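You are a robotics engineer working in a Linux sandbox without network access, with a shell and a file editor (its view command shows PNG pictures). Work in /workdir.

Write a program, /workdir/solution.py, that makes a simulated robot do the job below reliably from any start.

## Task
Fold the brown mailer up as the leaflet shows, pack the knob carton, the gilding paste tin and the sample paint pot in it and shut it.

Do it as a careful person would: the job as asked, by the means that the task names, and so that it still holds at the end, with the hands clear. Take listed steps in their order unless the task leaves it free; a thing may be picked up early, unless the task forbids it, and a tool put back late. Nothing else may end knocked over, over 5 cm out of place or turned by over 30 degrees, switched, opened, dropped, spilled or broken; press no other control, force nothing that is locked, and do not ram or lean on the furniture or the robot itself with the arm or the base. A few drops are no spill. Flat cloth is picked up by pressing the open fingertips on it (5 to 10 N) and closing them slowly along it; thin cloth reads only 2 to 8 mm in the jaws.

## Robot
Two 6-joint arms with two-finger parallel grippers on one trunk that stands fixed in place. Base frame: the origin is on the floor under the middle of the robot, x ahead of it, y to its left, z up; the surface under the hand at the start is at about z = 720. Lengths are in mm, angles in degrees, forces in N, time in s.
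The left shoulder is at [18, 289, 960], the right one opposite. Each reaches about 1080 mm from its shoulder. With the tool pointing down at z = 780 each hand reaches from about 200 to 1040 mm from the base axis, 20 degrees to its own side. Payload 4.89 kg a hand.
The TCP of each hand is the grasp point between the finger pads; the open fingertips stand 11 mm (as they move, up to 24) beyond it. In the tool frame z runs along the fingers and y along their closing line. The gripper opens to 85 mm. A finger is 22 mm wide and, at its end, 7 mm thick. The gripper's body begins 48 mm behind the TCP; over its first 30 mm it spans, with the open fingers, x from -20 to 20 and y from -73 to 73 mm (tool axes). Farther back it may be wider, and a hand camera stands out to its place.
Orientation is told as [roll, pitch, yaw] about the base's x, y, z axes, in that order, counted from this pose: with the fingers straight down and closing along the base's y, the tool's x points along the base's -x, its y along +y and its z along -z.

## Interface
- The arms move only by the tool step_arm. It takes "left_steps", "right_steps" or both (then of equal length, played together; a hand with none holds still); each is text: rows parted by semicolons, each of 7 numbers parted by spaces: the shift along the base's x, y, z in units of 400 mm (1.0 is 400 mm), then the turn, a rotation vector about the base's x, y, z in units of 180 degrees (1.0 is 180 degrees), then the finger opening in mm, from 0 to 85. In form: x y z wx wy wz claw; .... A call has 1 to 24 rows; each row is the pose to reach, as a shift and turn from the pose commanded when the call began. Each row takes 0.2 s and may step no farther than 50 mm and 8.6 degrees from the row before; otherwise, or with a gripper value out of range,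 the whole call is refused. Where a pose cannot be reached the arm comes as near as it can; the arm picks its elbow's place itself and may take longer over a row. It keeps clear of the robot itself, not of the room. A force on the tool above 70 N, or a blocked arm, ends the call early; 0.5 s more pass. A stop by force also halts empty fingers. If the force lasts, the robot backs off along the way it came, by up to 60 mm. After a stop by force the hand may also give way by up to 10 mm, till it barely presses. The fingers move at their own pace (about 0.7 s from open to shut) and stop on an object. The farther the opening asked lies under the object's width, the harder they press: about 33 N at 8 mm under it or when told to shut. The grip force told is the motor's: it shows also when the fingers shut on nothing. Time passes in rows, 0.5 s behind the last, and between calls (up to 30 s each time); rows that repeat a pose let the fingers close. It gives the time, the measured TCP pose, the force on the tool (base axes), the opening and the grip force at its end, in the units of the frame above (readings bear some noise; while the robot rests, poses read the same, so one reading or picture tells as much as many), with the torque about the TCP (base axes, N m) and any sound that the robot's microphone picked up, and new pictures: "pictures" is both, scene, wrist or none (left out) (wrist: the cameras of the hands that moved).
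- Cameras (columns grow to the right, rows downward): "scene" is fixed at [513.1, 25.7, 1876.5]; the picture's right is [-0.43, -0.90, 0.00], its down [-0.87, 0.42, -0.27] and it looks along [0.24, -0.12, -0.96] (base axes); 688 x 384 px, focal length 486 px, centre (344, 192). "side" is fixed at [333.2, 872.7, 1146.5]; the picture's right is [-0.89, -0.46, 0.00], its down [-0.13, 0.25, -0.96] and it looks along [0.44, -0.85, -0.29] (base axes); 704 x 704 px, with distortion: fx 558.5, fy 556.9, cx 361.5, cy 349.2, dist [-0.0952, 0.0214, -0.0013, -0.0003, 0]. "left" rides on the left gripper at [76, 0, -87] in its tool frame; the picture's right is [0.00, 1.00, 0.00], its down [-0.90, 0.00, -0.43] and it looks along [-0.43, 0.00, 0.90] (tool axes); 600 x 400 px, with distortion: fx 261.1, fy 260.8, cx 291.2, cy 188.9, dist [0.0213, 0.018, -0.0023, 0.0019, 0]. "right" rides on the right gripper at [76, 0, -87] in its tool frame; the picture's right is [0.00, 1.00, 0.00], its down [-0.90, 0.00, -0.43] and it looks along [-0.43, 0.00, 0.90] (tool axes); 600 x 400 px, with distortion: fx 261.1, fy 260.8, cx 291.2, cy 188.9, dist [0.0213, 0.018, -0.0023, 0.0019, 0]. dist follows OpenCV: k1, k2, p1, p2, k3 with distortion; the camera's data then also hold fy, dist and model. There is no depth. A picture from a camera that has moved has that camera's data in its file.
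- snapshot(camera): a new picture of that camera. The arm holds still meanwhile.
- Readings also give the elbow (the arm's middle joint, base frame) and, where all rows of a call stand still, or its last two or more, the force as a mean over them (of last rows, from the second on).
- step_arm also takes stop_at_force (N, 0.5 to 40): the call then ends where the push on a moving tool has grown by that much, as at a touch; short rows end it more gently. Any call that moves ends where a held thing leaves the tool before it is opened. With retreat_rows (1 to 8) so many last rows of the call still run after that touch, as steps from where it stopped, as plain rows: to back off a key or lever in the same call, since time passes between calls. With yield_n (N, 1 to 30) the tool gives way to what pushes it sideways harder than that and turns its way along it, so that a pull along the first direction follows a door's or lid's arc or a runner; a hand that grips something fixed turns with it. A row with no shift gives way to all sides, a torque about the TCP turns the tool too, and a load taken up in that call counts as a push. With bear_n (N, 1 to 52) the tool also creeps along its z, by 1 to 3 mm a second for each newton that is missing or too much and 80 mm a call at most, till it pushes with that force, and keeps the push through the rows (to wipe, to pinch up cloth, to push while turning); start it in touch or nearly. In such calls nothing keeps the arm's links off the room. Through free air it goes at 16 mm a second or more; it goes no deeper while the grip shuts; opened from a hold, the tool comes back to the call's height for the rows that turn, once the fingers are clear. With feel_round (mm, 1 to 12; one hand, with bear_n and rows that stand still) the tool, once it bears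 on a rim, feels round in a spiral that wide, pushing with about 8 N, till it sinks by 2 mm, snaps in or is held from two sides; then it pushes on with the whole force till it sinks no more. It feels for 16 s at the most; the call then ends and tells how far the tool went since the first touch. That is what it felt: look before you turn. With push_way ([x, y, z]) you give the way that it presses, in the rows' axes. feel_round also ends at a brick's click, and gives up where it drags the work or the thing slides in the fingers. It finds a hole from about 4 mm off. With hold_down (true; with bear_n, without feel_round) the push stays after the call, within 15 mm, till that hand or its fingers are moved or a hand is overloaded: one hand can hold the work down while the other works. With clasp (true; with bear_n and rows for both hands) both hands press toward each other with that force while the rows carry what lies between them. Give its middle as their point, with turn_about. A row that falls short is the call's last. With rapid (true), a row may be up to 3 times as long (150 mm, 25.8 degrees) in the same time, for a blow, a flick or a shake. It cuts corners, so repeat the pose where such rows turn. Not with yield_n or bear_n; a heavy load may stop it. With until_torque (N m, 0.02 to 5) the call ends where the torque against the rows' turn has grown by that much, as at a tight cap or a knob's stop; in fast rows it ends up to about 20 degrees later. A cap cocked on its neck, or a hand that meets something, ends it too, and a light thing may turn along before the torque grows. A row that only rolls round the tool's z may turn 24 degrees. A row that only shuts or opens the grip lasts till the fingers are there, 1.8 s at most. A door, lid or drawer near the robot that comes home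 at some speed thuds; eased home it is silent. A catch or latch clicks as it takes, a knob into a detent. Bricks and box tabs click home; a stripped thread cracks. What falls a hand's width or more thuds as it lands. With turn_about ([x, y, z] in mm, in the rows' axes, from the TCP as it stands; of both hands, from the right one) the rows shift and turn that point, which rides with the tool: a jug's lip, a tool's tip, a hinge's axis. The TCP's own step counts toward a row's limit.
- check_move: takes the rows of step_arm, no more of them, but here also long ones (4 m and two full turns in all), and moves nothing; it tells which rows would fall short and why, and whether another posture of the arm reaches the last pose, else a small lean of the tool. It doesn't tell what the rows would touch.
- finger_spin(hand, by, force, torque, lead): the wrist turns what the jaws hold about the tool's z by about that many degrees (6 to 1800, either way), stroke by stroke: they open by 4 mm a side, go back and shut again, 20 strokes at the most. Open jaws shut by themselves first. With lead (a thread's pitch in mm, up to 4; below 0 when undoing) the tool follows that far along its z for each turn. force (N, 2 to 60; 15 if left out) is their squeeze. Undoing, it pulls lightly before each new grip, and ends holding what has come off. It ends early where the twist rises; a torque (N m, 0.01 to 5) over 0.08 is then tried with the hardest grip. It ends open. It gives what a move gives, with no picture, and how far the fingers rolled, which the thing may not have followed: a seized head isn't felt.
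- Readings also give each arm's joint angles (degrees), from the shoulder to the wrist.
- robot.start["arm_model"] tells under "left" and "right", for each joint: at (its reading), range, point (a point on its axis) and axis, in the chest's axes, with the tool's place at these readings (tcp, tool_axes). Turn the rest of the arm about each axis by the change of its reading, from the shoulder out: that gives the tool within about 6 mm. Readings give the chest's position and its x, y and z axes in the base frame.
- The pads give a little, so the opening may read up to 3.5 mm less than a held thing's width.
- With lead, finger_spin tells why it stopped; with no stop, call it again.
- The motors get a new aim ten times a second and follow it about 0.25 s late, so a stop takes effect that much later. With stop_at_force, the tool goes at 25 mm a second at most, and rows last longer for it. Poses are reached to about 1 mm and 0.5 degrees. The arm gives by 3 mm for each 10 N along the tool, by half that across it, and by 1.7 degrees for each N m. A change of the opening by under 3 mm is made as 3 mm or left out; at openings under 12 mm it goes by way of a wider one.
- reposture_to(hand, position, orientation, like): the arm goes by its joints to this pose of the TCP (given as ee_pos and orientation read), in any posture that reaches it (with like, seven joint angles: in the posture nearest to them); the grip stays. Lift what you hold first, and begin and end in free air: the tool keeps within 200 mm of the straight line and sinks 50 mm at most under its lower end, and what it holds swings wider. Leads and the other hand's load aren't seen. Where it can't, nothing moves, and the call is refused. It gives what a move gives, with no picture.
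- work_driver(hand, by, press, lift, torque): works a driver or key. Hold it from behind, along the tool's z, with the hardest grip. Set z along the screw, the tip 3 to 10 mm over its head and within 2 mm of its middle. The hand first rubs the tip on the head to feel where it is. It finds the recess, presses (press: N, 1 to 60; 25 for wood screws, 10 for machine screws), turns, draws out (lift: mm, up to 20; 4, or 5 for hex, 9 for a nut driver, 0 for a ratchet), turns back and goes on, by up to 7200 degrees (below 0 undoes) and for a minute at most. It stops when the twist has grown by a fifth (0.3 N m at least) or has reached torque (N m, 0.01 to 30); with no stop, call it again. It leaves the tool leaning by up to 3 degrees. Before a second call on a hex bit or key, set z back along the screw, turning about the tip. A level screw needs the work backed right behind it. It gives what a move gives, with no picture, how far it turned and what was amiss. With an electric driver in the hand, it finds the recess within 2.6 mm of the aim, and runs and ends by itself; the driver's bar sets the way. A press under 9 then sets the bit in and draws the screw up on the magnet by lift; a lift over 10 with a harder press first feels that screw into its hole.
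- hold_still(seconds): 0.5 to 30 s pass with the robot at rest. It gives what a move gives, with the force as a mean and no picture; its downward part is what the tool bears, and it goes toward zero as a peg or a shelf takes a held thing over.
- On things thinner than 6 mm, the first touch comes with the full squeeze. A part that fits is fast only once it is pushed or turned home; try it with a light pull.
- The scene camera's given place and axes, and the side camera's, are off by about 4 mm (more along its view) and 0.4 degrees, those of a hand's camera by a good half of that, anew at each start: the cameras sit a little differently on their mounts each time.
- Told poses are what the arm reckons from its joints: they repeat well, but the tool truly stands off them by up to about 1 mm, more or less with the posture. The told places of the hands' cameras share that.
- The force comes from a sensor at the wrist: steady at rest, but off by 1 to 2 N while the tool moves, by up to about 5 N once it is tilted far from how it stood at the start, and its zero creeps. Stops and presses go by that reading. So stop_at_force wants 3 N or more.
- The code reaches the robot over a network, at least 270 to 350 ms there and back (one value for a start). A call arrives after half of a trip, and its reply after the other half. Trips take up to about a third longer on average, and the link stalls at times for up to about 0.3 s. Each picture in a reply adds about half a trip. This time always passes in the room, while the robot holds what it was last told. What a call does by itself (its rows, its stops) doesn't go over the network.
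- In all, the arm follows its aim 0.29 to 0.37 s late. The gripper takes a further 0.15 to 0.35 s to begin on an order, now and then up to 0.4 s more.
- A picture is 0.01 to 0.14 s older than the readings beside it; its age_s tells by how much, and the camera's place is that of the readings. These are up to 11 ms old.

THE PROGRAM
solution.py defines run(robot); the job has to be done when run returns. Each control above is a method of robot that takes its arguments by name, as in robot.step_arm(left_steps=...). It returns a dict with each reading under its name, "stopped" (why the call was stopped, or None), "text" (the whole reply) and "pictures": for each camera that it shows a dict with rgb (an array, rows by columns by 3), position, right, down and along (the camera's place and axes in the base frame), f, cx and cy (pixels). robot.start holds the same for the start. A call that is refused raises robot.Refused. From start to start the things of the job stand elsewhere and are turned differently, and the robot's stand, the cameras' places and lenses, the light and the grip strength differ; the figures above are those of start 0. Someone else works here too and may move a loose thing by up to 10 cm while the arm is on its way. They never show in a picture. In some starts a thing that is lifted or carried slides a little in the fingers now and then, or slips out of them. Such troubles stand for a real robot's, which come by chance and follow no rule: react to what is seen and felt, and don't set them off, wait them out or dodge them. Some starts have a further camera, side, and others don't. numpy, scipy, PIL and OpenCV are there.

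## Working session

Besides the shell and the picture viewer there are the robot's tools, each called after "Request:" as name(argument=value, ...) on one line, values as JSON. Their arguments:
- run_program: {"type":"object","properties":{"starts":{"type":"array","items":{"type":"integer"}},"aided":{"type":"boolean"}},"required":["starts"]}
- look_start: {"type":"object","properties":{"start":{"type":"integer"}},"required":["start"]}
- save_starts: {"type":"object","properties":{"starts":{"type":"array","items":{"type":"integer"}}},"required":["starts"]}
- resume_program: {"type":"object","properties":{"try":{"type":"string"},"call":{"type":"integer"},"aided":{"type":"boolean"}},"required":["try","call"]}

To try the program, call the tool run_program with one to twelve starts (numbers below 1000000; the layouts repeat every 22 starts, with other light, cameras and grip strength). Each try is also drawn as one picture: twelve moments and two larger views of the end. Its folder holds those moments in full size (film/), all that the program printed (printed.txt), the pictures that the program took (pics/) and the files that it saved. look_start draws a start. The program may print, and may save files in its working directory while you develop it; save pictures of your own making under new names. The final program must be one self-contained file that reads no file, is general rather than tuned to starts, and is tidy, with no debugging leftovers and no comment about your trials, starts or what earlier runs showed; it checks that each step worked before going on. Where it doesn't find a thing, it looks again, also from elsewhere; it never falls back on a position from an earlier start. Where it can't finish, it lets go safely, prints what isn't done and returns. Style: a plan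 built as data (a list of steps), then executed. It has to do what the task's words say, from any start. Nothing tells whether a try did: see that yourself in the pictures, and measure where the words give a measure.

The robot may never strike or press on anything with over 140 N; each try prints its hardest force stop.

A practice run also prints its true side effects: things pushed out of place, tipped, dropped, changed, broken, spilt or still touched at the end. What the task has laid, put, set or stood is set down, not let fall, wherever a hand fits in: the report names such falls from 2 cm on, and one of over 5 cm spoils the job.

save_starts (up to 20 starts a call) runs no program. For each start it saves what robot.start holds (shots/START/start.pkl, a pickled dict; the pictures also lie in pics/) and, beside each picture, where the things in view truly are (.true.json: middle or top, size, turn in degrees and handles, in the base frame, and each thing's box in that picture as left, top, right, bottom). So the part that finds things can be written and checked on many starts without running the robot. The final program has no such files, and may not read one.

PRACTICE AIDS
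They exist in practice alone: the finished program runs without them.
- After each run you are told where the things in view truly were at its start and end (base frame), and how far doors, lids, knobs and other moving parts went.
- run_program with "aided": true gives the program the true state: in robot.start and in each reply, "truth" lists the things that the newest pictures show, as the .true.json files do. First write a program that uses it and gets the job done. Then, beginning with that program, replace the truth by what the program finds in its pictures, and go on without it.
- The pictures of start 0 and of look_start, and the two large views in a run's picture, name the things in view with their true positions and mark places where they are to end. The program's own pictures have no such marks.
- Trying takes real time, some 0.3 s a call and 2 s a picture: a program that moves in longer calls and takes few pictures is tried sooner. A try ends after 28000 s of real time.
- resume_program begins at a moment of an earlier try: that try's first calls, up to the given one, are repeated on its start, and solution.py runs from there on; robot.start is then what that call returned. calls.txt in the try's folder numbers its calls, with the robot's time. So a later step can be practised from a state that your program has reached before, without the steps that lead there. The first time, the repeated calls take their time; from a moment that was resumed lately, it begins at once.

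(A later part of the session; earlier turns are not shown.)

Request:
run_program(starts=[112,113,114,115,116,117,118,119], aided=true)

```text
start 112: the program ran to its end; ended at 760 s after 287 calls; force stops 0; side effects: none; picture: runs/063_start112/film.png
truly, at the start (base frame, mm): brown mailer middle [743.0, -99.0, 721.0], turned -105.0 degrees; knob carton middle [623.0, -421.0, 743.0], turned -82.0 degrees; brown mailer inside top [747.0, -100.0, 723.0], turned -105.0 degrees; gilding paste tin middle [707.0, -410.0, 739.0], turned -82.0 degrees; sample paint pot middle [791.0, -399.0, 745.0], turned -82.0 degrees; brown mailer front wall middle [660.0, -77.0, 722.0], turned to 0.0 degrees (shut 90.0, open 0.0); brown mailer left front ear middle [691.0, 33.0, 722.0], turned to -0.0 degrees (shut 90.0, open 0.0); order board middle [707.0, -410.0, 724.0], turned -82.0 degrees; brown mailer right front ear middle [632.0, -189.0, 722.0], turned to 0.0 degrees (shut 90.0, open 0.0); brown mailer right inner wall middle [695.0, -280.0, 722.0], turned to -0.0 degrees (shut 90.0, open 0.0); brown mailer right wall top middle [703.0, -249.0, 722.0], turned to -0.0 degrees (shut 90.0, open 0.0); brown mailer left outer wall middle [774.0, 19.0, 721.0], turned to -0.0 degrees (shut 90.0, open 0.0); brown mailer right outer wall middle [711.0, -218.0, 721.0], turned to 0.0 degrees (shut 90.0, open 0.0); brown mailer left wall top middle [783.0, 50.0, 721.0], turned to 0.0 degrees (shut 90.0, open 0.0); brown mailer left inner wall middle [791.0, 81.0, 721.0], turned to 0.0 degrees (shut 90.0, open 0.0); brown mailer back wall middle [826.0, -121.0, 722.0], turned to 0.2 degrees (shut 90.0, open 0.0)
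truly, at the end (base frame, mm): brown mailer middle [529.0, 6.0, 721.0], turned -90.0 degrees; knob carton middle [519.0, 38.0, 737.0], turned -89.0 degrees; brown mailer inside top [533.0, 6.0, 723.0], turned -90.0 degrees; gilding paste tin middle [553.0, -22.0, 733.0], turned -92.0 degrees; sample paint pot middle [504.0, -26.0, 740.0], turned -83.0 degrees; brown mailer left wall top middle [529.0, 97.0, 779.0], turned to 91.1 degrees (shut 90.0, open 0.0); brown mailer right wall top middle [529.0, -84.0, 779.0], turned to 91.5 degrees (shut 90.0, open 0.0); brown mailer left outer wall middle [529.0, 100.0, 751.0], turned to 89.5 degrees (shut 90.0, open 0.0); brown mailer left front ear middle [497.0, 96.0, 749.0], turned to 89.5 degrees (shut 90.0, open 0.0); brown mailer right front ear middle [497.0, -84.0, 749.0], turned to 89.5 degrees (shut 90.0, open 0.0); brown mailer right outer wall middle [529.0, -87.0, 751.0], turned to 89.5 degrees (shut 90.0, open 0.0); brown mailer left inner wall middle [529.0, 93.0, 751.0], turned to 88.2 degrees (shut 90.0, open 0.0); brown mailer right inner wall middle [529.0, -80.0, 751.0], turned to 87.8 degrees (shut 90.0, open 0.0); brown mailer left lid wing middle [529.0, 83.0, 756.0], turned to 103.3 degrees (shut 90.0, open 0.0); brown mailer left back ear middle [560.0, 97.0, 749.0], turned to 89.5 degrees (shut 90.0, open 0.0); brown mailer right lid wing middle [530.0, -71.0, 756.0], turned to 101.8 degrees (shut 90.0, open 0.0)
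truly, parts that move: brown mailer front wall turns from 90 (shut) to 0 (open) degrees: 0 at the start, 0 to 131.3 on the way, 89.3 at the end; brown mailer left front ear turns from 90 (shut) to 0 (open) degrees: -0 at the start, -0 to 165.5 on the way, 89.5 at the end; brown mailer right front ear turns from 90 (shut) to 0 (open) degrees: 0 at the start, 0 to 164.7 on the way, 89.5 at the end; brown mailer right inner wall turns from 90 (shut) to 0 (open) degrees: -0 at the start, -0 to 110 on the way, 87.8 at the end; brown mailer right wall top turns from 90 (shut) to 0 (open) degrees: -0 at the start, -1.3 to 94.5 on the way, 91.5 at the end; brown mailer left outer wall turns from 90 (shut) to 0 (open) degrees: -0 at the start, -0.1 to 93.6 on the way, 89.5 at the end; brown mailer right outer wall turns from 90 (shut) to 0 (open) degrees: 0 at the start, 0 to 92.3 on the way, 89.5 at the end; brown mailer left wall top turns from 90 (shut) to 0 (open) degrees: 0 at the start, -1 to 93.1 on the way, 91.1 at the end
lay the blank square
fold the front wall up
start the back wall's crease
fold the back wall up
fold the right ears in
fold the left ears in
raise the right flap
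raise the left flap
roll the left wall in
roll the right wall in
pack the knob carton
pack the gilding paste tin
pack the sample paint pot
fold the lid's wings and tuck
shut the lid
  check failed: the lid is not shut
shut the lid
The mailer is folded, packed and shut.
sim 760 real 1468 calls 287

start 113: the program ran to its end; ended at 470 s after 171 calls; force stops 1, the hardest at 72 N; side effects: none; picture: runs/063_start113/film.png
truly, at the start (base frame, mm): brown mailer middle [692.0, -54.0, 721.0], turned -98.0 degrees; knob carton middle [873.0, -492.0, 743.0], turned 67.0 degrees; brown mailer inside top [696.0, -55.0, 723.0], turned -98.0 degrees; gilding paste tin middle [794.0, -460.0, 739.0], turned 67.0 degrees; sample paint pot middle [716.0, -427.0, 745.0], turned 67.0 degrees; brown mailer left front ear middle [624.0, 71.0, 721.0], turned to -0.0 degrees (shut 90.0, open 0.0); brown mailer front wall middle [607.0, -43.0, 721.0], turned to 0.0 degrees (shut 90.0, open 0.0); brown mailer left outer wall middle [708.0, 67.0, 721.0], turned to -0.0 degrees (shut 90.0, open 0.0); brown mailer left wall top middle [713.0, 99.0, 721.0], turned to 0.0 degrees (shut 90.0, open 0.0); brown mailer left inner wall middle [717.0, 131.0, 721.0], turned to 0.0 degrees (shut 90.0, open 0.0); brown mailer right front ear middle [593.0, -157.0, 721.0], turned to -0.0 degrees (shut 90.0, open 0.0); brown mailer left back ear middle [791.0, 48.0, 721.0], turned to 0.0 degrees (shut 90.0, open 0.0); order board middle [794.0, -460.0, 724.0], turned 67.0 degrees; brown mailer right outer wall middle [675.0, -176.0, 721.0], turned to -0.0 degrees (shut 90.0, open 0.0); brown mailer back wall middle [777.0, -66.0, 721.0], turned to -0.0 degrees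 (shut 90.0, open 0.0); brown mailer right wall top middle [671.0, -208.0, 721.0], turned to 0.0 degrees (shut 90.0, open 0.0)
truly, at the end (base frame, mm): brown mailer middle [543.0, 0.0, 721.0], turned -87.0 degrees; knob carton middle [873.0, -492.0, 743.0], turned 67.0 degrees; brown mailer inside top [547.0, 0.0, 723.0], turned -87.0 degrees; gilding paste tin middle [794.0, -460.0, 739.0], turned 67.0 degrees; sample paint pot middle [716.0, -427.0, 745.0], turned 67.0 degrees; brown mailer right inner wall middle [552.0, -152.0, 793.0], turned to 18.2 degrees (shut 90.0, open 0.0); brown mailer right wall top middle [551.0, -137.0, 765.0], turned to -0.1 degrees (shut 90.0, open 0.0); brown mailer left inner wall middle [537.0, 117.0, 786.0], turned to 4.4 degrees (shut 90.0, open 0.0); brown mailer left wall top middle [536.0, 136.0, 761.0], turned to 84.2 degrees (shut 90.0, open 0.0); brown mailer right lid wing middle [655.0, -97.0, 824.0], turned to -1.4 degrees (shut 90.0, open 0.0); brown mailer left lid wing middle [643.0, 109.0, 824.0], turned to -1.2 degrees (shut 90.0, open 0.0); brown mailer right front ear middle [506.0, -95.0, 756.0], turned to 84.4 degrees (shut 90.0, open 0.0); brown mailer right outer wall middle [550.0, -114.0, 742.0], turned to 45.0 degrees (shut 90.0, open 0.0); brown mailer left front ear middle [496.0, 89.0, 756.0], turned to 85.2 degrees (shut 90.0, open 0.0); brown mailer left outer wall middle [537.0, 116.0, 740.0], turned to 39.1 degrees (shut 90.0, open 0.0); brown mailer right back ear middle [595.0, -90.0, 757.0], turned to 84.4 degrees (shut 90.0, open 0.0)
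truly, parts that move: brown mailer left front ear turns from 90 (shut) to 0 (open) degrees: -0 at the start, -0 to 165.2 on the way, 85.2 at the end; brown mailer front wall turns from 90 (shut) to 0 (open) degrees: 0 at the start, 0 to 133 on the way, 70.1 at the end; brown mailer left outer wall turns from 90 (shut) to 0 (open) degrees: -0 at the start, -0.1 to 93.2 on the way, 39.1 at the end; brown mailer left wall top turns from 90 (shut) to 0 (open) degrees: 0 at the start, -1.2 to 145.9 on the way, 84.2 at the end; brown mailer left inner wall turns from 90 (shut) to 0 (open) degrees: 0 at the start, -40.8 to 80.6 on the way, 4.4 at the end; brown mailer right front ear turns from 90 (shut) to 0 (open) degrees: -0 at the start, -0 to 163.6 on the way, 84.4 at the end; brown mailer left back ear turns from 90 (shut) to 0 (open) degrees: 0 at the start, -1.4 to 162.8 on the way, 84.4 at the end; brown mailer right outer wall turns from 90 (shut) to 0 (open) degrees: -0 at the start, -0 to 94.1 on the way, 45 at the end
lay the blank square
fold the front wall up
start the back wall's crease
fold the back wall up
fold the right ears in
fold the left ears in
raise the right flap
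raise the left flap
roll the left wall in
  setback: the inner wall has not come down
  check failed: not folded far enough: front wall, back wall
roll the left wall in
  setback: a hand was stopped: stopped in row 3 (left hand): the force on the tool passed its limit at 72 N (the readings are from after the stop); the commanded pose is now the measured one
  check failed: not folded far enough: left outer wall, front wall, back wall
Giving up (2 tries did not do it). Not done: roll the left wall in; roll the right wall in; pack the knob carton; pack the gilding paste tin; pack the sample paint pot; fold the lid's wings and tuck; shut the lid.
sim 470 real 719 calls 171

start 114: the program ran to its end; ended at 769 s after 284 calls; force stops 0; side effects: none; picture: runs/063_start114/film.png
truly, at the start (base frame, mm): brown mailer middle [711.0, -16.0, 721.0], turned -94.0 degrees; knob carton middle [793.0, -467.0, 743.0], turned 73.0 degrees; brown mailer inside top [715.0, -17.0, 723.0], turned -94.0 degrees; gilding paste tin middle [712.0, -443.0, 739.0], turned 73.0 degrees; sample paint pot middle [630.0, -418.0, 745.0], turned 73.0 degrees; brown mailer left front ear middle [635.0, 104.0, 721.0], turned to -0.0 degrees (shut 90.0, open 0.0); brown mailer front wall middle [626.0, -10.0, 721.0], turned to 0.0 degrees (shut 90.0, open 0.0); brown mailer left outer wall middle [719.0, 106.0, 721.0], turned to -0.0 degrees (shut 90.0, open 0.0); brown mailer left wall top middle [722.0, 138.0, 721.0], turned to 0.0 degrees (shut 90.0, open 0.0); brown mailer left inner wall middle [724.0, 170.0, 721.0], turned to 0.0 degrees (shut 90.0, open 0.0); brown mailer left back ear middle [803.0, 92.0, 721.0], turned to 0.0 degrees (shut 90.0,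 open 0.0); brown mailer back wall middle [796.0, -23.0, 721.0], turned to -0.0 degrees (shut 90.0, open 0.0); brown mailer right front ear middle [618.0, -125.0, 721.0], turned to -0.0 degrees (shut 90.0, open 0.0); brown mailer right outer wall middle [702.0, -139.0, 721.0], turned to -0.0 degrees (shut 90.0, open 0.0); brown mailer right wall top middle [699.0, -171.0, 721.0], turned to 0.0 degrees (shut 90.0, open 0.0); brown mailer left lid wing middle [888.0, 74.0, 721.0], turned to 0.0 degrees (shut 90.0, open 0.0)
truly, at the end (base frame, mm): brown mailer middle [543.0, 0.0, 721.0], turned -89.0 degrees; knob carton middle [533.0, 31.0, 737.0], turned 91.0 degrees; brown mailer inside top [547.0, 0.0, 723.0], turned -89.0 degrees; gilding paste tin middle [567.0, -28.0, 733.0], turned 91.0 degrees; sample paint pot middle [520.0, -33.0, 740.0], turned 73.0 degrees; brown mailer left wall top middle [541.0, 90.0, 780.0], turned to 89.1 degrees (shut 90.0, open 0.0); brown mailer right wall top middle [545.0, -91.0, 779.0], turned to 91.9 degrees (shut 90.0, open 0.0); brown mailer left outer wall middle [541.0, 93.0, 751.0], turned to 89.5 degrees (shut 90.0, open 0.0); brown mailer left front ear middle [509.0, 89.0, 749.0], turned to 89.5 degrees (shut 90.0, open 0.0); brown mailer right outer wall middle [545.0, -94.0, 751.0], turned to 89.5 degrees (shut 90.0, open 0.0); brown mailer right front ear middle [513.0, -91.0, 749.0], turned to 89.5 degrees (shut 90.0, open 0.0); brown mailer left inner wall middle [541.0, 86.0, 751.0], turned to 90.2 degrees (shut 90.0, open 0.0); brown mailer left lid wing middle [542.0, 77.0, 756.0], turned to 103.3 degrees (shut 90.0, open 0.0); brown mailer right inner wall middle [545.0, -87.0, 751.0], turned to 87.3 degrees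 (shut 90.0, open 0.0); brown mailer right lid wing middle [545.0, -79.0, 756.0], turned to 99.0 degrees (shut 90.0, open 0.0); brown mailer left back ear middle [572.0, 90.0, 749.0], turned to 89.5 degrees (shut 90.0, open 0.0)
truly, parts that move: brown mailer left front ear turns from 90 (shut) to 0 (open) degrees: -0 at the start, -0 to 164.4 on the way, 89.5 at the end; brown mailer front wall turns from 90 (shut) to 0 (open) degrees: 0 at the start, 0 to 130.9 on the way, 89.3 at the end; brown mailer left outer wall turns from 90 (shut) to 0 (open) degrees: -0 at the start, -0.1 to 93.1 on the way, 89.5 at the end; brown mailer left wall top turns from 90 (shut) to 0 (open) degrees: 0 at the start, -0.7 to 91.2 on the way, 89.1 at the end; brown mailer left inner wall turns from 90 (shut) to 0 (open) degrees: 0 at the start, 0 to 109.9 on the way, 90.2 at the end; brown mailer left back ear turns from 90 (shut) to 0 (open) degrees: 0 at the start, -1.3 to 161.8 on the way, 89.5 at the end; brown mailer back wall turns from 90 (shut) to 0 (open) degrees: -0 at the start, -0 to 92.4 on the way, 90.9 at the end; brown mailer right front ear turns from 90 (shut) to 0 (open) degrees: -0 at the start, -0 to 164.9 on the way, 89.5 at the end
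lay the blank square
fold the front wall up
start the back wall's crease
fold the back wall up
fold the right ears in
fold the left ears in
raise the right flap
raise the left flap
roll the left wall in
roll the right wall in
pack the knob carton
pack the gilding paste tin
pack the sample paint pot
fold the lid's wings and tuck
shut the lid
  check failed: the lid is not shut
shut the lid
  check failed: the lid is not shut
Giving up (2 tries did not do it). Not done: shut the lid.
sim 769 real 1098 calls 284

start 115: the program ran to its end; ended at 645 s after 243 calls; force stops 0; side effects: none; picture: runs/063_start115/film.png
truly, at the start (base frame, mm): brown mailer middle [692.0, -116.0, 721.0], turned -83.0 degrees; knob carton middle [680.0, -465.0, 743.0], turned -98.0 degrees; brown mailer inside top [696.0, -116.0, 723.0], turned -83.0 degrees; gilding paste tin middle [764.0, -477.0, 739.0], turned -98.0 degrees; sample paint pot middle [848.0, -489.0, 745.0], turned -98.0 degrees; brown mailer left front ear middle [595.0, -12.0, 721.0], turned to -0.0 degrees (shut 90.0, open 0.0); brown mailer left outer wall middle [678.0, 6.0, 721.0], turned to -0.0 degrees (shut 90.0, open 0.0); brown mailer left wall top middle [674.0, 38.0, 721.0], turned to 0.0 degrees (shut 90.0, open 0.0); brown mailer front wall middle [607.0, -126.0, 721.0], turned to 0.0 degrees (shut 90.0, open 0.0); brown mailer left inner wall middle [671.0, 69.0, 721.0], turned to 0.0 degrees (shut 90.0, open 0.0); brown mailer right front ear middle [621.0, -240.0, 721.0], turned to -0.0 degrees (shut 90.0, open 0.0); brown mailer left back ear middle [762.0, 7.0, 721.0], turned to 0.0 degrees (shut 90.0, open 0.0); brown mailer back wall middle [777.0, -106.0,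 721.0], turned to -0.0 degrees (shut 90.0, open 0.0); brown mailer right inner wall middle [713.0, -302.0, 721.0], turned to 0.0 degrees (shut 90.0, open 0.0); brown mailer right wall top middle [710.0, -270.0, 721.0], turned to 0.0 degrees (shut 90.0, open 0.0); brown mailer right outer wall middle [706.0, -238.0, 721.0], turned to -0.0 degrees (shut 90.0, open 0.0)
truly, at the end (base frame, mm): brown mailer middle [534.0, 8.0, 721.0], turned -89.0 degrees; knob carton middle [525.0, 41.0, 737.0], turned -89.0 degrees; brown mailer inside top [538.0, 9.0, 723.0], turned -89.0 degrees; gilding paste tin middle [558.0, -18.0, 733.0], turned -98.0 degrees; sample paint pot middle [742.0, -364.0, 737.0], turned -98.0 degrees; brown mailer left lid wing middle [592.0, 113.0, 835.0], turned to -1.3 degrees (shut 90.0, open 0.0); brown mailer right lid wing middle [596.0, -93.0, 835.0], turned to -0.3 degrees (shut 90.0, open 0.0); brown mailer left wall top middle [533.0, 99.0, 780.0], turned to 89.8 degrees (shut 90.0, open 0.0); brown mailer right wall top middle [536.0, -82.0, 779.0], turned to 92.7 degrees (shut 90.0, open 0.0); brown mailer left outer wall middle [532.0, 102.0, 751.0], turned to 89.5 degrees (shut 90.0, open 0.0); brown mailer right front ear middle [504.0, -82.0, 750.0], turned to 89.5 degrees (shut 90.0, open 0.0); brown mailer left front ear middle [501.0, 98.0, 750.0], turned to 89.5 degrees (shut 90.0, open 0.0); brown mailer right outer wall middle [536.0, -85.0, 751.0], turned to 89.5 degrees (shut 90.0, open 0.0); brown mailer left inner wall middle [533.0, 95.0, 751.0], turned to 89.5 degrees (shut 90.0, open 0.0); brown mailer right inner wall middle [536.0, -78.0, 751.0], turned to 86.6 degrees (shut 90.0, open 0.0); brown mailer left back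 ear middle [564.0, 99.0, 750.0], turned to 89.5 degrees (shut 90.0, open 0.0)
truly, parts that move: brown mailer left front ear turns from 90 (shut) to 0 (open) degrees: -0 at the start, -0 to 164.4 on the way, 89.5 at the end; brown mailer left outer wall turns from 90 (shut) to 0 (open) degrees: -0 at the start, -0.1 to 94 on the way, 89.5 at the end; brown mailer left wall top turns from 90 (shut) to 0 (open) degrees: 0 at the start, -2.1 to 91.1 on the way, 89.8 at the end; brown mailer front wall turns from 90 (shut) to 0 (open) degrees: 0 at the start, 0 to 131.1 on the way, 89.2 at the end; brown mailer left inner wall turns from 90 (shut) to 0 (open) degrees: 0 at the start, 0 to 110.6 on the way, 89.5 at the end; brown mailer right front ear turns from 90 (shut) to 0 (open) degrees: -0 at the start, -0 to 163.6 on the way, 89.5 at the end; brown mailer left back ear turns from 90 (shut) to 0 (open) degrees: 0 at the start, -1.4 to 163.3 on the way, 89.5 at the end; brown mailer back wall turns from 90 (shut) to 0 (open) degrees: -0 at the start, -0 to 92.4 on the way, 89.2 at the end
lay the blank square
fold the front wall up
start the back wall's crease
fold the back wall up
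fold the right ears in
fold the left ears in
raise the right flap
raise the left flap
roll the left wall in
roll the right wall in
pack the knob carton
pack the gilding paste tin
pack the sample paint pot
  setback: the load slipped out of the fingers
  check failed: the sample paint pot is not in the tray
pack the sample paint pot
  setback: the load slipped out of the fingers
  check failed: the sample paint pot is not in the tray
Giving up (2 tries did not do it). Not done: pack the sample paint pot; fold the lid's wings and tuck; shut the lid.
sim 645 real 959 calls 243

start 116: the program ran to its end; ended at 487 s after 180 calls; force stops 0; side effects: none; picture: runs/063_start116/film.png
truly, at the start (base frame, mm): brown mailer middle [714.0, -125.0, 721.0], turned -65.0 degrees; knob carton middle [800.0, -431.0, 743.0], turned 89.0 degrees; brown mailer inside top [717.0, -124.0, 723.0], turned -65.0 degrees; gilding paste tin middle [715.0, -429.0, 739.0], turned 89.0 degrees; sample paint pot middle [630.0, -428.0, 745.0], turned 89.0 degrees; brown mailer left front ear middle [589.0, -56.0, 721.0], turned to -0.0 degrees (shut 90.0, open 0.0); brown mailer left wall top middle [649.0, 16.0, 721.0], turned to 0.0 degrees (shut 90.0, open 0.0); brown mailer left inner wall middle [636.0, 44.0, 721.0], turned to 0.0 degrees (shut 90.0, open 0.0); brown mailer left outer wall middle [663.0, -14.0, 721.0], turned to -0.0 degrees (shut 90.0, open 0.0); brown mailer front wall middle [636.0, -161.0, 721.0], turned to 0.0 degrees (shut 90.0, open 0.0); brown mailer left back ear middle [742.0, 14.0, 721.0], turned to 0.0 degrees (shut 90.0, open 0.0); brown mailer back wall middle [792.0, -89.0, 721.0], turned to -0.0 degrees (shut 90.0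, open 0.0); brown mailer left lid wing middle [826.0, 40.0, 721.0], turned to 0.0 degrees (shut 90.0, open 0.0); brown mailer right front ear middle [685.0, -265.0, 721.0], turned to -0.0 degrees (shut 90.0, open 0.0); brown mailer right outer wall middle [765.0, -237.0, 721.0], turned to -0.0 degrees (shut 90.0, open 0.0); order board middle [715.0, -429.0, 724.0], turned 89.0 degrees
truly, at the end (base frame, mm): brown mailer middle [541.0, -58.0, 721.0], turned -90.0 degrees; knob carton middle [800.0, -431.0, 743.0], turned 89.0 degrees; brown mailer inside top [545.0, -58.0, 723.0], turned -90.0 degrees; gilding paste tin middle [715.0, -429.0, 739.0], turned 89.0 degrees; sample paint pot middle [630.0, -428.0, 745.0], turned 89.0 degrees; brown mailer right inner wall middle [542.0, -212.0, 791.0], turned to 19.5 degrees (shut 90.0, open 0.0); brown mailer right wall top middle [542.0, -197.0, 763.0], turned to 0.2 degrees (shut 90.0, open 0.0); brown mailer left inner wall middle [541.0, 90.0, 772.0], turned to 4.3 degrees (shut 90.0, open 0.0); brown mailer right lid wing middle [655.0, -161.0, 820.0], turned to -1.3 degrees (shut 90.0, open 0.0); brown mailer right front ear middle [499.0, -150.0, 756.0], turned to 85.1 degrees (shut 90.0, open 0.0); brown mailer right outer wall middle [541.0, -173.0, 741.0], turned to 42.6 degrees (shut 90.0, open 0.0); brown mailer right back ear middle [590.0, -151.0, 758.0], turned to 83.4 degrees (shut 90.0, open 0.0); brown mailer left wall top middle [541.0, 91.0, 740.0], turned to 73.6 degrees (shut 90.0, open 0.0); brown mailer left lid wing middle [654.0, 45.0, 820.0], turned to -1.2 degrees (shut 90.0, open 0.0); brown mailer left front ear middle [499.0, 33.0, 756.0], turned to 86.1 degrees (shut 90.0, open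 0.0); brown mailer left outer wall middle [541.0, 63.0, 729.0], turned to 15.2 degrees (shut 90.0, open 0.0)
truly, parts that move: brown mailer left front ear turns from 90 (shut) to 0 (open) degrees: -0 at the start, -0 to 163.5 on the way, 86.1 at the end; brown mailer left wall top turns from 90 (shut) to 0 (open) degrees: 0 at the start, -0.9 to 125.5 on the way, 73.6 at the end; brown mailer left inner wall turns from 90 (shut) to 0 (open) degrees: 0 at the start, 0 to 93.6 on the way, 4.3 at the end; brown mailer left outer wall turns from 90 (shut) to 0 (open) degrees: -0 at the start, -0.1 to 92.2 on the way, 15.2 at the end; brown mailer front wall turns from 90 (shut) to 0 (open) degrees: 0 at the start, 0 to 132.1 on the way, 70.6 at the end; brown mailer left back ear turns from 90 (shut) to 0 (open) degrees: 0 at the start, -1.3 to 162.1 on the way, 65.5 at the end; brown mailer back wall turns from 90 (shut) to 0 (open) degrees: -0 at the start, -0 to 92.4 on the way, 60.4 at the end; brown mailer left lid wing turns from 90 (shut) to 0 (open) degrees: 0 at the start, -3 to 0.3 on the way, -1.2 at the end
lay the blank square
fold the front wall up
start the back wall's crease
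fold the back wall up
fold the right ears in
fold the left ears in
raise the right flap
raise the left flap
roll the left wall in
  setback: the inner wall has not come down
  check failed: not folded far enough: front wall, back wall
roll the left wall in
  setback: the inner wall has not come down
  check failed: not folded far enough: left outer wall, front wall, back wall
Giving up (2 tries did not do it). Not done: roll the left wall in; roll the right wall in; pack the knob carton; pack the gilding paste tin; pack the sample paint pot; fold the lid's wings and tuck; shut the lid.
sim 487 real 742 calls 180

start 117: the program ran to its end; ended at 456 s after 178 calls; force stops 0; side effects: none; picture: runs/063_start117/film.png
truly, at the start (base frame, mm): brown mailer middle [750.0, -121.0, 721.0], turned -68.0 degrees; knob carton middle [755.0, -556.0, 743.0], turned 19.0 degrees; brown mailer inside top [754.0, -120.0, 723.0], turned -68.0 degrees; gilding paste tin middle [728.0, -476.0, 739.0], turned 19.0 degrees; sample paint pot middle [700.0, -396.0, 745.0], turned 19.0 degrees; brown mailer left front ear middle [629.0, -46.0, 721.0], turned to -0.0 degrees (shut 90.0, open 0.0); brown mailer left wall top middle [692.0, 22.0, 721.0], turned to 0.0 degrees (shut 90.0, open 0.0); brown mailer left outer wall middle [704.0, -8.0, 721.0], turned to -0.0 degrees (shut 90.0, open 0.0); brown mailer left inner wall middle [680.0, 52.0, 721.0], turned to 0.0 degrees (shut 90.0, open 0.0); brown mailer front wall middle [671.0, -153.0, 721.0], turned to 0.0 degrees (shut 90.0, open 0.0); brown mailer left back ear middle [785.0, 17.0, 721.0], turned to 0.0 degrees (shut 90.0, open 0.0); brown mailer right front ear middle [715.0, -259.0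, 721.0], turned to -0.0 degrees (shut 90.0, open 0.0); brown mailer back wall middle [829.0, -89.0, 721.0], turned to -0.0 degrees (shut 90.0, open 0.0); order board middle [728.0, -476.0, 724.0], turned 19.0 degrees; brown mailer right outer wall middle [796.0, -235.0, 721.0], turned to -0.0 degrees (shut 90.0, open 0.0); brown mailer left lid wing middle [869.0, 38.0, 721.0], turned to 0.0 degrees (shut 90.0, open 0.0)
truly, at the end (base frame, mm): brown mailer middle [559.0, 12.0, 721.0], turned -80.0 degrees; knob carton middle [755.0, -556.0, 743.0], turned 19.0 degrees; brown mailer inside top [563.0, 13.0, 723.0], turned -80.0 degrees; gilding paste tin middle [728.0, -476.0, 739.0], turned 19.0 degrees; sample paint pot middle [700.0, -396.0, 745.0], turned 19.0 degrees; brown mailer right inner wall middle [587.0, -152.0, 778.0], turned to 18.1 degrees (shut 90.0, open 0.0); brown mailer left wall top middle [537.0, 143.0, 769.0], turned to 31.9 degrees (shut 90.0, open 0.0); brown mailer left inner wall middle [541.0, 119.0, 787.0], turned to 66.7 degrees (shut 90.0, open 0.0); brown mailer right wall top middle [584.0, -131.0, 754.0], turned to 0.2 degrees (shut 90.0, open 0.0); brown mailer left lid wing middle [648.0, 132.0, 823.0], turned to -1.4 degrees (shut 90.0, open 0.0); brown mailer right lid wing middle [683.0, -71.0, 823.0], turned to -0.9 degrees (shut 90.0, open 0.0); brown mailer right front ear middle [530.0, -94.0, 756.0], turned to 67.4 degrees (shut 90.0, open 0.0); brown mailer left outer wall middle [540.0, 123.0, 743.0], turned to 48.6 degrees (shut 90.0, open 0.0); brown mailer right outer wall middle [579.0, -104.0, 737.0], turned to 31.9 degrees (shut 90.0, open 0.0); brown mailer left front ear middle [499.0, 95.0, 757.0], turned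 to 84.9 degrees (shut 90.0, open 0.0); brown mailer left back ear middle [589.0, 111.0, 757.0], turned to 83.6 degrees (shut 90.0, open 0.0)
truly, parts that move: brown mailer left front ear turns from 90 (shut) to 0 (open) degrees: -0 at the start, -0 to 165.9 on the way, 84.9 at the end; brown mailer left wall top turns from 90 (shut) to 0 (open) degrees: 0 at the start, -3 to 61.2 on the way, 31.9 at the end; brown mailer left outer wall turns from 90 (shut) to 0 (open) degrees: -0 at the start, -0.1 to 95.7 on the way, 48.6 at the end; brown mailer left inner wall turns from 90 (shut) to 0 (open) degrees: 0 at the start, 0 to 114.3 on the way, 66.7 at the end; brown mailer front wall turns from 90 (shut) to 0 (open) degrees: 0 at the start, 0 to 133 on the way, 65.6 at the end; brown mailer left back ear turns from 90 (shut) to 0 (open) degrees: 0 at the start, -1.4 to 162 on the way, 83.6 at the end; brown mailer right front ear turns from 90 (shut) to 0 (open) degrees: -0 at the start, -0 to 163.1 on the way, 67.4 at the end; brown mailer back wall turns from 90 (shut) to 0 (open) degrees: -0 at the start, -0 to 92.4 on the way, 63.9 at the end
lay the blank square
fold the front wall up
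start the back wall's crease
fold the back wall up
fold the right ears in
fold the left ears in
raise the right flap
raise the left flap
roll the left wall in
  setback: the inner wall has not come down
  check failed: not folded far enough: front wall, back wall
roll the left wall in
  setback: the fingers slipped off the ears
  check failed: not folded far enough: left outer wall, front wall, back wall
Giving up (2 tries did not do it). Not done: roll the left wall in; roll the right wall in; pack the knob carton; pack the gilding paste tin; pack the sample paint pot; fold the lid's wings and tuck; shut the lid.
sim 456 real 679 calls 178

start 118: the program ran to its end; ended at 515 s after 191 calls; force stops 1, the hardest at 77 N; side effects: none; picture: runs/063_start118/film.png
truly, at the start (base frame, mm): brown mailer middle [703.0, -149.0, 721.0], turned -129.0 degrees; knob carton middle [719.0, -485.0, 743.0], turned -90.0 degrees; brown mailer inside top [706.0, -152.0, 723.0], turned -129.0 degrees; gilding paste tin middle [804.0, -485.0, 739.0], turned -90.0 degrees; sample paint pot middle [889.0, -485.0, 745.0], turned -90.0 degrees; brown mailer front wall middle [637.0, -96.0, 721.0], turned to 0.0 degrees (shut 90.0, open 0.0); brown mailer left front ear middle [710.0, -7.0, 721.0], turned to -0.0 degrees (shut 90.0, open 0.0); brown mailer right inner wall middle [585.0, -294.0, 721.0], turned to 0.0 degrees (shut 90.0, open 0.0); brown mailer right wall top middle [605.0, -270.0, 721.0], turned to 0.0 degrees (shut 90.0, open 0.0); brown mailer right front ear middle [565.0, -185.0, 721.0], turned to -0.0 degrees (shut 90.0, open 0.0); brown mailer left outer wall middle [780.0, -55.0, 721.0], turned to -0.0 degrees (shut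 90.0, open 0.0); brown mailer right outer wall middle [626.0, -244.0, 721.0], turned to -0.0 degrees (shut 90.0, open 0.0); brown mailer left wall top middle [801.0, -29.0, 721.0], turned to 0.0 degrees (shut 90.0, open 0.0); brown mailer left inner wall middle [821.0, -5.0, 721.0], turned to 0.0 degrees (shut 90.0, open 0.0); brown mailer right back ear middle [696.0, -292.0, 721.0], turned to 0.0 degrees (shut 90.0, open 0.0)
truly, at the end (base frame, mm): brown mailer middle [538.0, 12.0, 721.0], turned -91.0 degrees; knob carton middle [719.0, -485.0, 743.0], turned -90.0 degrees; brown mailer inside top [542.0, 12.0, 723.0], turned -91.0 degrees; gilding paste tin middle [804.0, -485.0, 739.0], turned -90.0 degrees; sample paint pot middle [889.0, -485.0, 745.0], turned -90.0 degrees; brown mailer left lid wing middle [597.0, 114.0, 835.0], turned to -1.3 degrees (shut 90.0, open 0.0); brown mailer right inner wall middle [535.0, -124.0, 781.0], turned to -14.2 degrees (shut 90.0, open 0.0); brown mailer right lid wing middle [592.0, -92.0, 835.0], turned to -0.7 degrees (shut 90.0, open 0.0); brown mailer left wall top middle [540.0, 103.0, 779.0], turned to 90.5 degrees (shut 90.0, open 0.0); brown mailer right wall top middle [534.0, -132.0, 750.0], turned to 90.4 degrees (shut 90.0, open 0.0); brown mailer tuck flap middle [594.0, 11.0, 915.0], turned to -0.0 degrees (shut 90.0, open 0.0); brown mailer left outer wall middle [540.0, 106.0, 751.0], turned to 89.5 degrees (shut 90.0, open 0.0); brown mailer left front ear middle [508.0, 103.0, 749.0], turned to 89.5 degrees (shut 90.0, open 0.0); brown mailer left inner wall middle [540.0, 99.0, 751.0], turned to 88.8 degrees (shut 90.0, open 0.0); brown mailer left back ear middle [571.0, 102.0, 749.0], turned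 to 89.5 degrees (shut 90.0, open 0.0); brown mailer right outer wall middle [535.0, -107.0, 734.0], turned to 25.6 degrees (shut 90.0, open 0.0)
truly, parts that move: brown mailer front wall turns from 90 (shut) to 0 (open) degrees: 0 at the start, 0 to 132.9 on the way, 89.9 at the end; brown mailer left front ear turns from 90 (shut) to 0 (open) degrees: -0 at the start, -0 to 164 on the way, 89.5 at the end; brown mailer right inner wall turns from 90 (shut) to 0 (open) degrees: 0 at the start, -45.6 to 52 on the way, -14.2 at the end; brown mailer right wall top turns from 90 (shut) to 0 (open) degrees: 0 at the start, -1.7 to 155.2 on the way, 90.4 at the end; brown mailer right front ear turns from 90 (shut) to 0 (open) degrees: -0 at the start, -0 to 163.4 on the way, 84.3 at the end; brown mailer left outer wall turns from 90 (shut) to 0 (open) degrees: -0 at the start, -0.1 to 92.3 on the way, 89.5 at the end; brown mailer right outer wall turns from 90 (shut) to 0 (open) degrees: -0 at the start, -0 to 93.3 on the way, 25.6 at the end; brown mailer left wall top turns from 90 (shut) to 0 (open) degrees: 0 at the start, -0.9 to 96.8 on the way, 90.5 at the end
lay the blank square
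fold the front wall up
start the back wall's crease
fold the back wall up
fold the right ears in
fold the left ears in
raise the right flap
raise the left flap
roll the left wall in
roll the right wall in
  setback: a hand was stopped: stopped in row 16 (right hand): the force on the tool passed its limit at 77 N (the readings are from after the stop); the commanded pose is now the measured one
  check failed: the wall is not locked
roll the right wall in
  setback: the inner wall has not come down
  check failed: the wall is not locked
Giving up (2 tries did not do it). Not done: roll the right wall in; pack the knob carton; pack the gilding paste tin; pack the sample paint pot; fold the lid's wings and tuck; shut the lid.
sim 515 real 789 calls 191

start 119: the program ran to its end; ended at 782 s after 304 calls; force stops 0; side effects: none; picture: runs/063_start119/film.png
truly, at the start (base frame, mm): brown mailer middle [771.0, -133.0, 721.0], turned 23.0 degrees; knob carton middle [795.0, -430.0, 743.0], turned 70.0 degrees; brown mailer inside top [770.0, -129.0, 723.0], turned 23.0 degrees; gilding paste tin middle [715.0, -401.0, 739.0], turned 70.0 degrees; sample paint pot middle [635.0, -373.0, 745.0], turned 70.0 degrees; brown mailer left lid wing middle [609.0, -17.0, 721.0], turned to 0.0 degrees (shut 90.0, open 0.0); brown mailer tuck flap middle [673.0, 97.0, 721.0], turned to -0.0 degrees (shut 90.0, open 0.0); brown mailer lid middle [704.0, 23.0, 721.0], turned to -0.0 degrees (shut 90.0, open 0.0); brown mailer left back ear middle [633.0, -101.0, 721.0], turned to 0.0 degrees (shut 90.0, open 0.0); order board middle [715.0, -401.0, 724.0], turned 70.0 degrees; brown mailer left inner wall middle [600.0, -206.0, 721.0], turned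 to 0.0 degrees (shut 90.0, open 0.0); brown mailer back wall middle [737.0, -54.0, 721.0], turned to -0.0 degrees (shut 90.0, open 0.0); brown mailer left wall top middle [629.0, -194.0, 721.0], turned to 0.0 degrees (shut 90.0, open 0.0); brown mailer left front ear middle [699.0, -256.0, 721.0], turned to -0.0 degrees (shut 90.0, open 0.0); brown mailer left outer wall middle [659.0, -181.0, 721.0], turned to -0.0 degrees (shut 90.0, open 0.0); brown mailer right lid wing middle [799.0, 64.0, 721.0], turned to 0.0 degrees (shut 90.0, open 0.0)
truly, at the end (base frame, mm): brown mailer middle [535.0, -7.0, 721.0], turned -91.0 degrees; knob carton middle [527.0, 25.0, 737.0], turned 90.0 degrees; brown mailer inside top [539.0, -7.0, 723.0], turned -91.0 degrees; gilding paste tin middle [558.0, -35.0, 733.0], turned 85.0 degrees; sample paint pot middle [512.0, -38.0, 740.0], turned 71.0 degrees; brown mailer left wall top middle [536.0, 83.0, 779.0], turned to 92.1 degrees (shut 90.0, open 0.0); brown mailer right wall top middle [533.0, -97.0, 779.0], turned to 92.0 degrees (shut 90.0, open 0.0); brown mailer left front ear middle [504.0, 84.0, 749.0], turned to 89.5 degrees (shut 90.0, open 0.0); brown mailer left outer wall middle [536.0, 87.0, 751.0], turned to 89.5 degrees (shut 90.0, open 0.0); brown mailer right front ear middle [501.0, -96.0, 749.0], turned to 89.5 degrees (shut 90.0, open 0.0); brown mailer right outer wall middle [533.0, -100.0, 751.0], turned to 89.5 degrees (shut 90.0, open 0.0); brown mailer left inner wall middle [536.0, 80.0, 751.0], turned to 87.2 degrees (shut 90.0, open 0.0); brown mailer right inner wall middle [533.0, -93.0, 751.0], turned to 87.3 degrees (shut 90.0, open 0.0); brown mailer left lid wing middle [536.0, 70.0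, 756.0], turned to 103.3 degrees (shut 90.0, open 0.0); brown mailer right lid wing middle [534.0, -85.0, 756.0], turned to 99.3 degrees (shut 90.0, open 0.0); brown mailer left back ear middle [567.0, 83.0, 749.0], turned to 89.5 degrees (shut 90.0, open 0.0)
truly, parts that move: brown mailer left lid wing turns from 90 (shut) to 0 (open) degrees: 0 at the start, -2.8 to 172 on the way, 103.3 at the end; brown mailer tuck flap turns from 90 (shut) to 0 (open) degrees: -0 at the start, -0 to 114.7 on the way, 88.1 at the end; brown mailer lid turns from 90 (shut) to 0 (open) degrees: -0 at the start, -2.8 to 91.5 on the way, 91.5 at the end; brown mailer left back ear turns from 90 (shut) to 0 (open) degrees: 0 at the start, -1.4 to 161.8 on the way, 89.5 at the end; brown mailer left inner wall turns from 90 (shut) to 0 (open) degrees: 0 at the start, 0 to 105.9 on the way, 87.2 at the end; brown mailer back wall turns from 90 (shut) to 0 (open) degrees: -0 at the start, -0 to 92.4 on the way, 90.9 at the end; brown mailer left wall top turns from 90 (shut) to 0 (open) degrees: 0 at the start, -0.1 to 94.1 on the way, 92.1 at the end; brown mailer left front ear turns from 90 (shut) to 0 (open) degrees: -0 at the start, -0 to 165.2 on the way, 89.5 at the end
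lay the blank square
fold the front wall up
start the back wall's crease
fold the back wall up
fold the right ears in
fold the left ears in
raise the right flap
raise the left flap
roll the left wall in
roll the right wall in
pack the knob carton
pack the gilding paste tin
pack the sample paint pot
fold the lid's wings and tuck
shut the lid
  check failed: the lid is not shut
shut the lid
The mailer is folded, packed and shut.
sim 782 real 1111 calls 304
```

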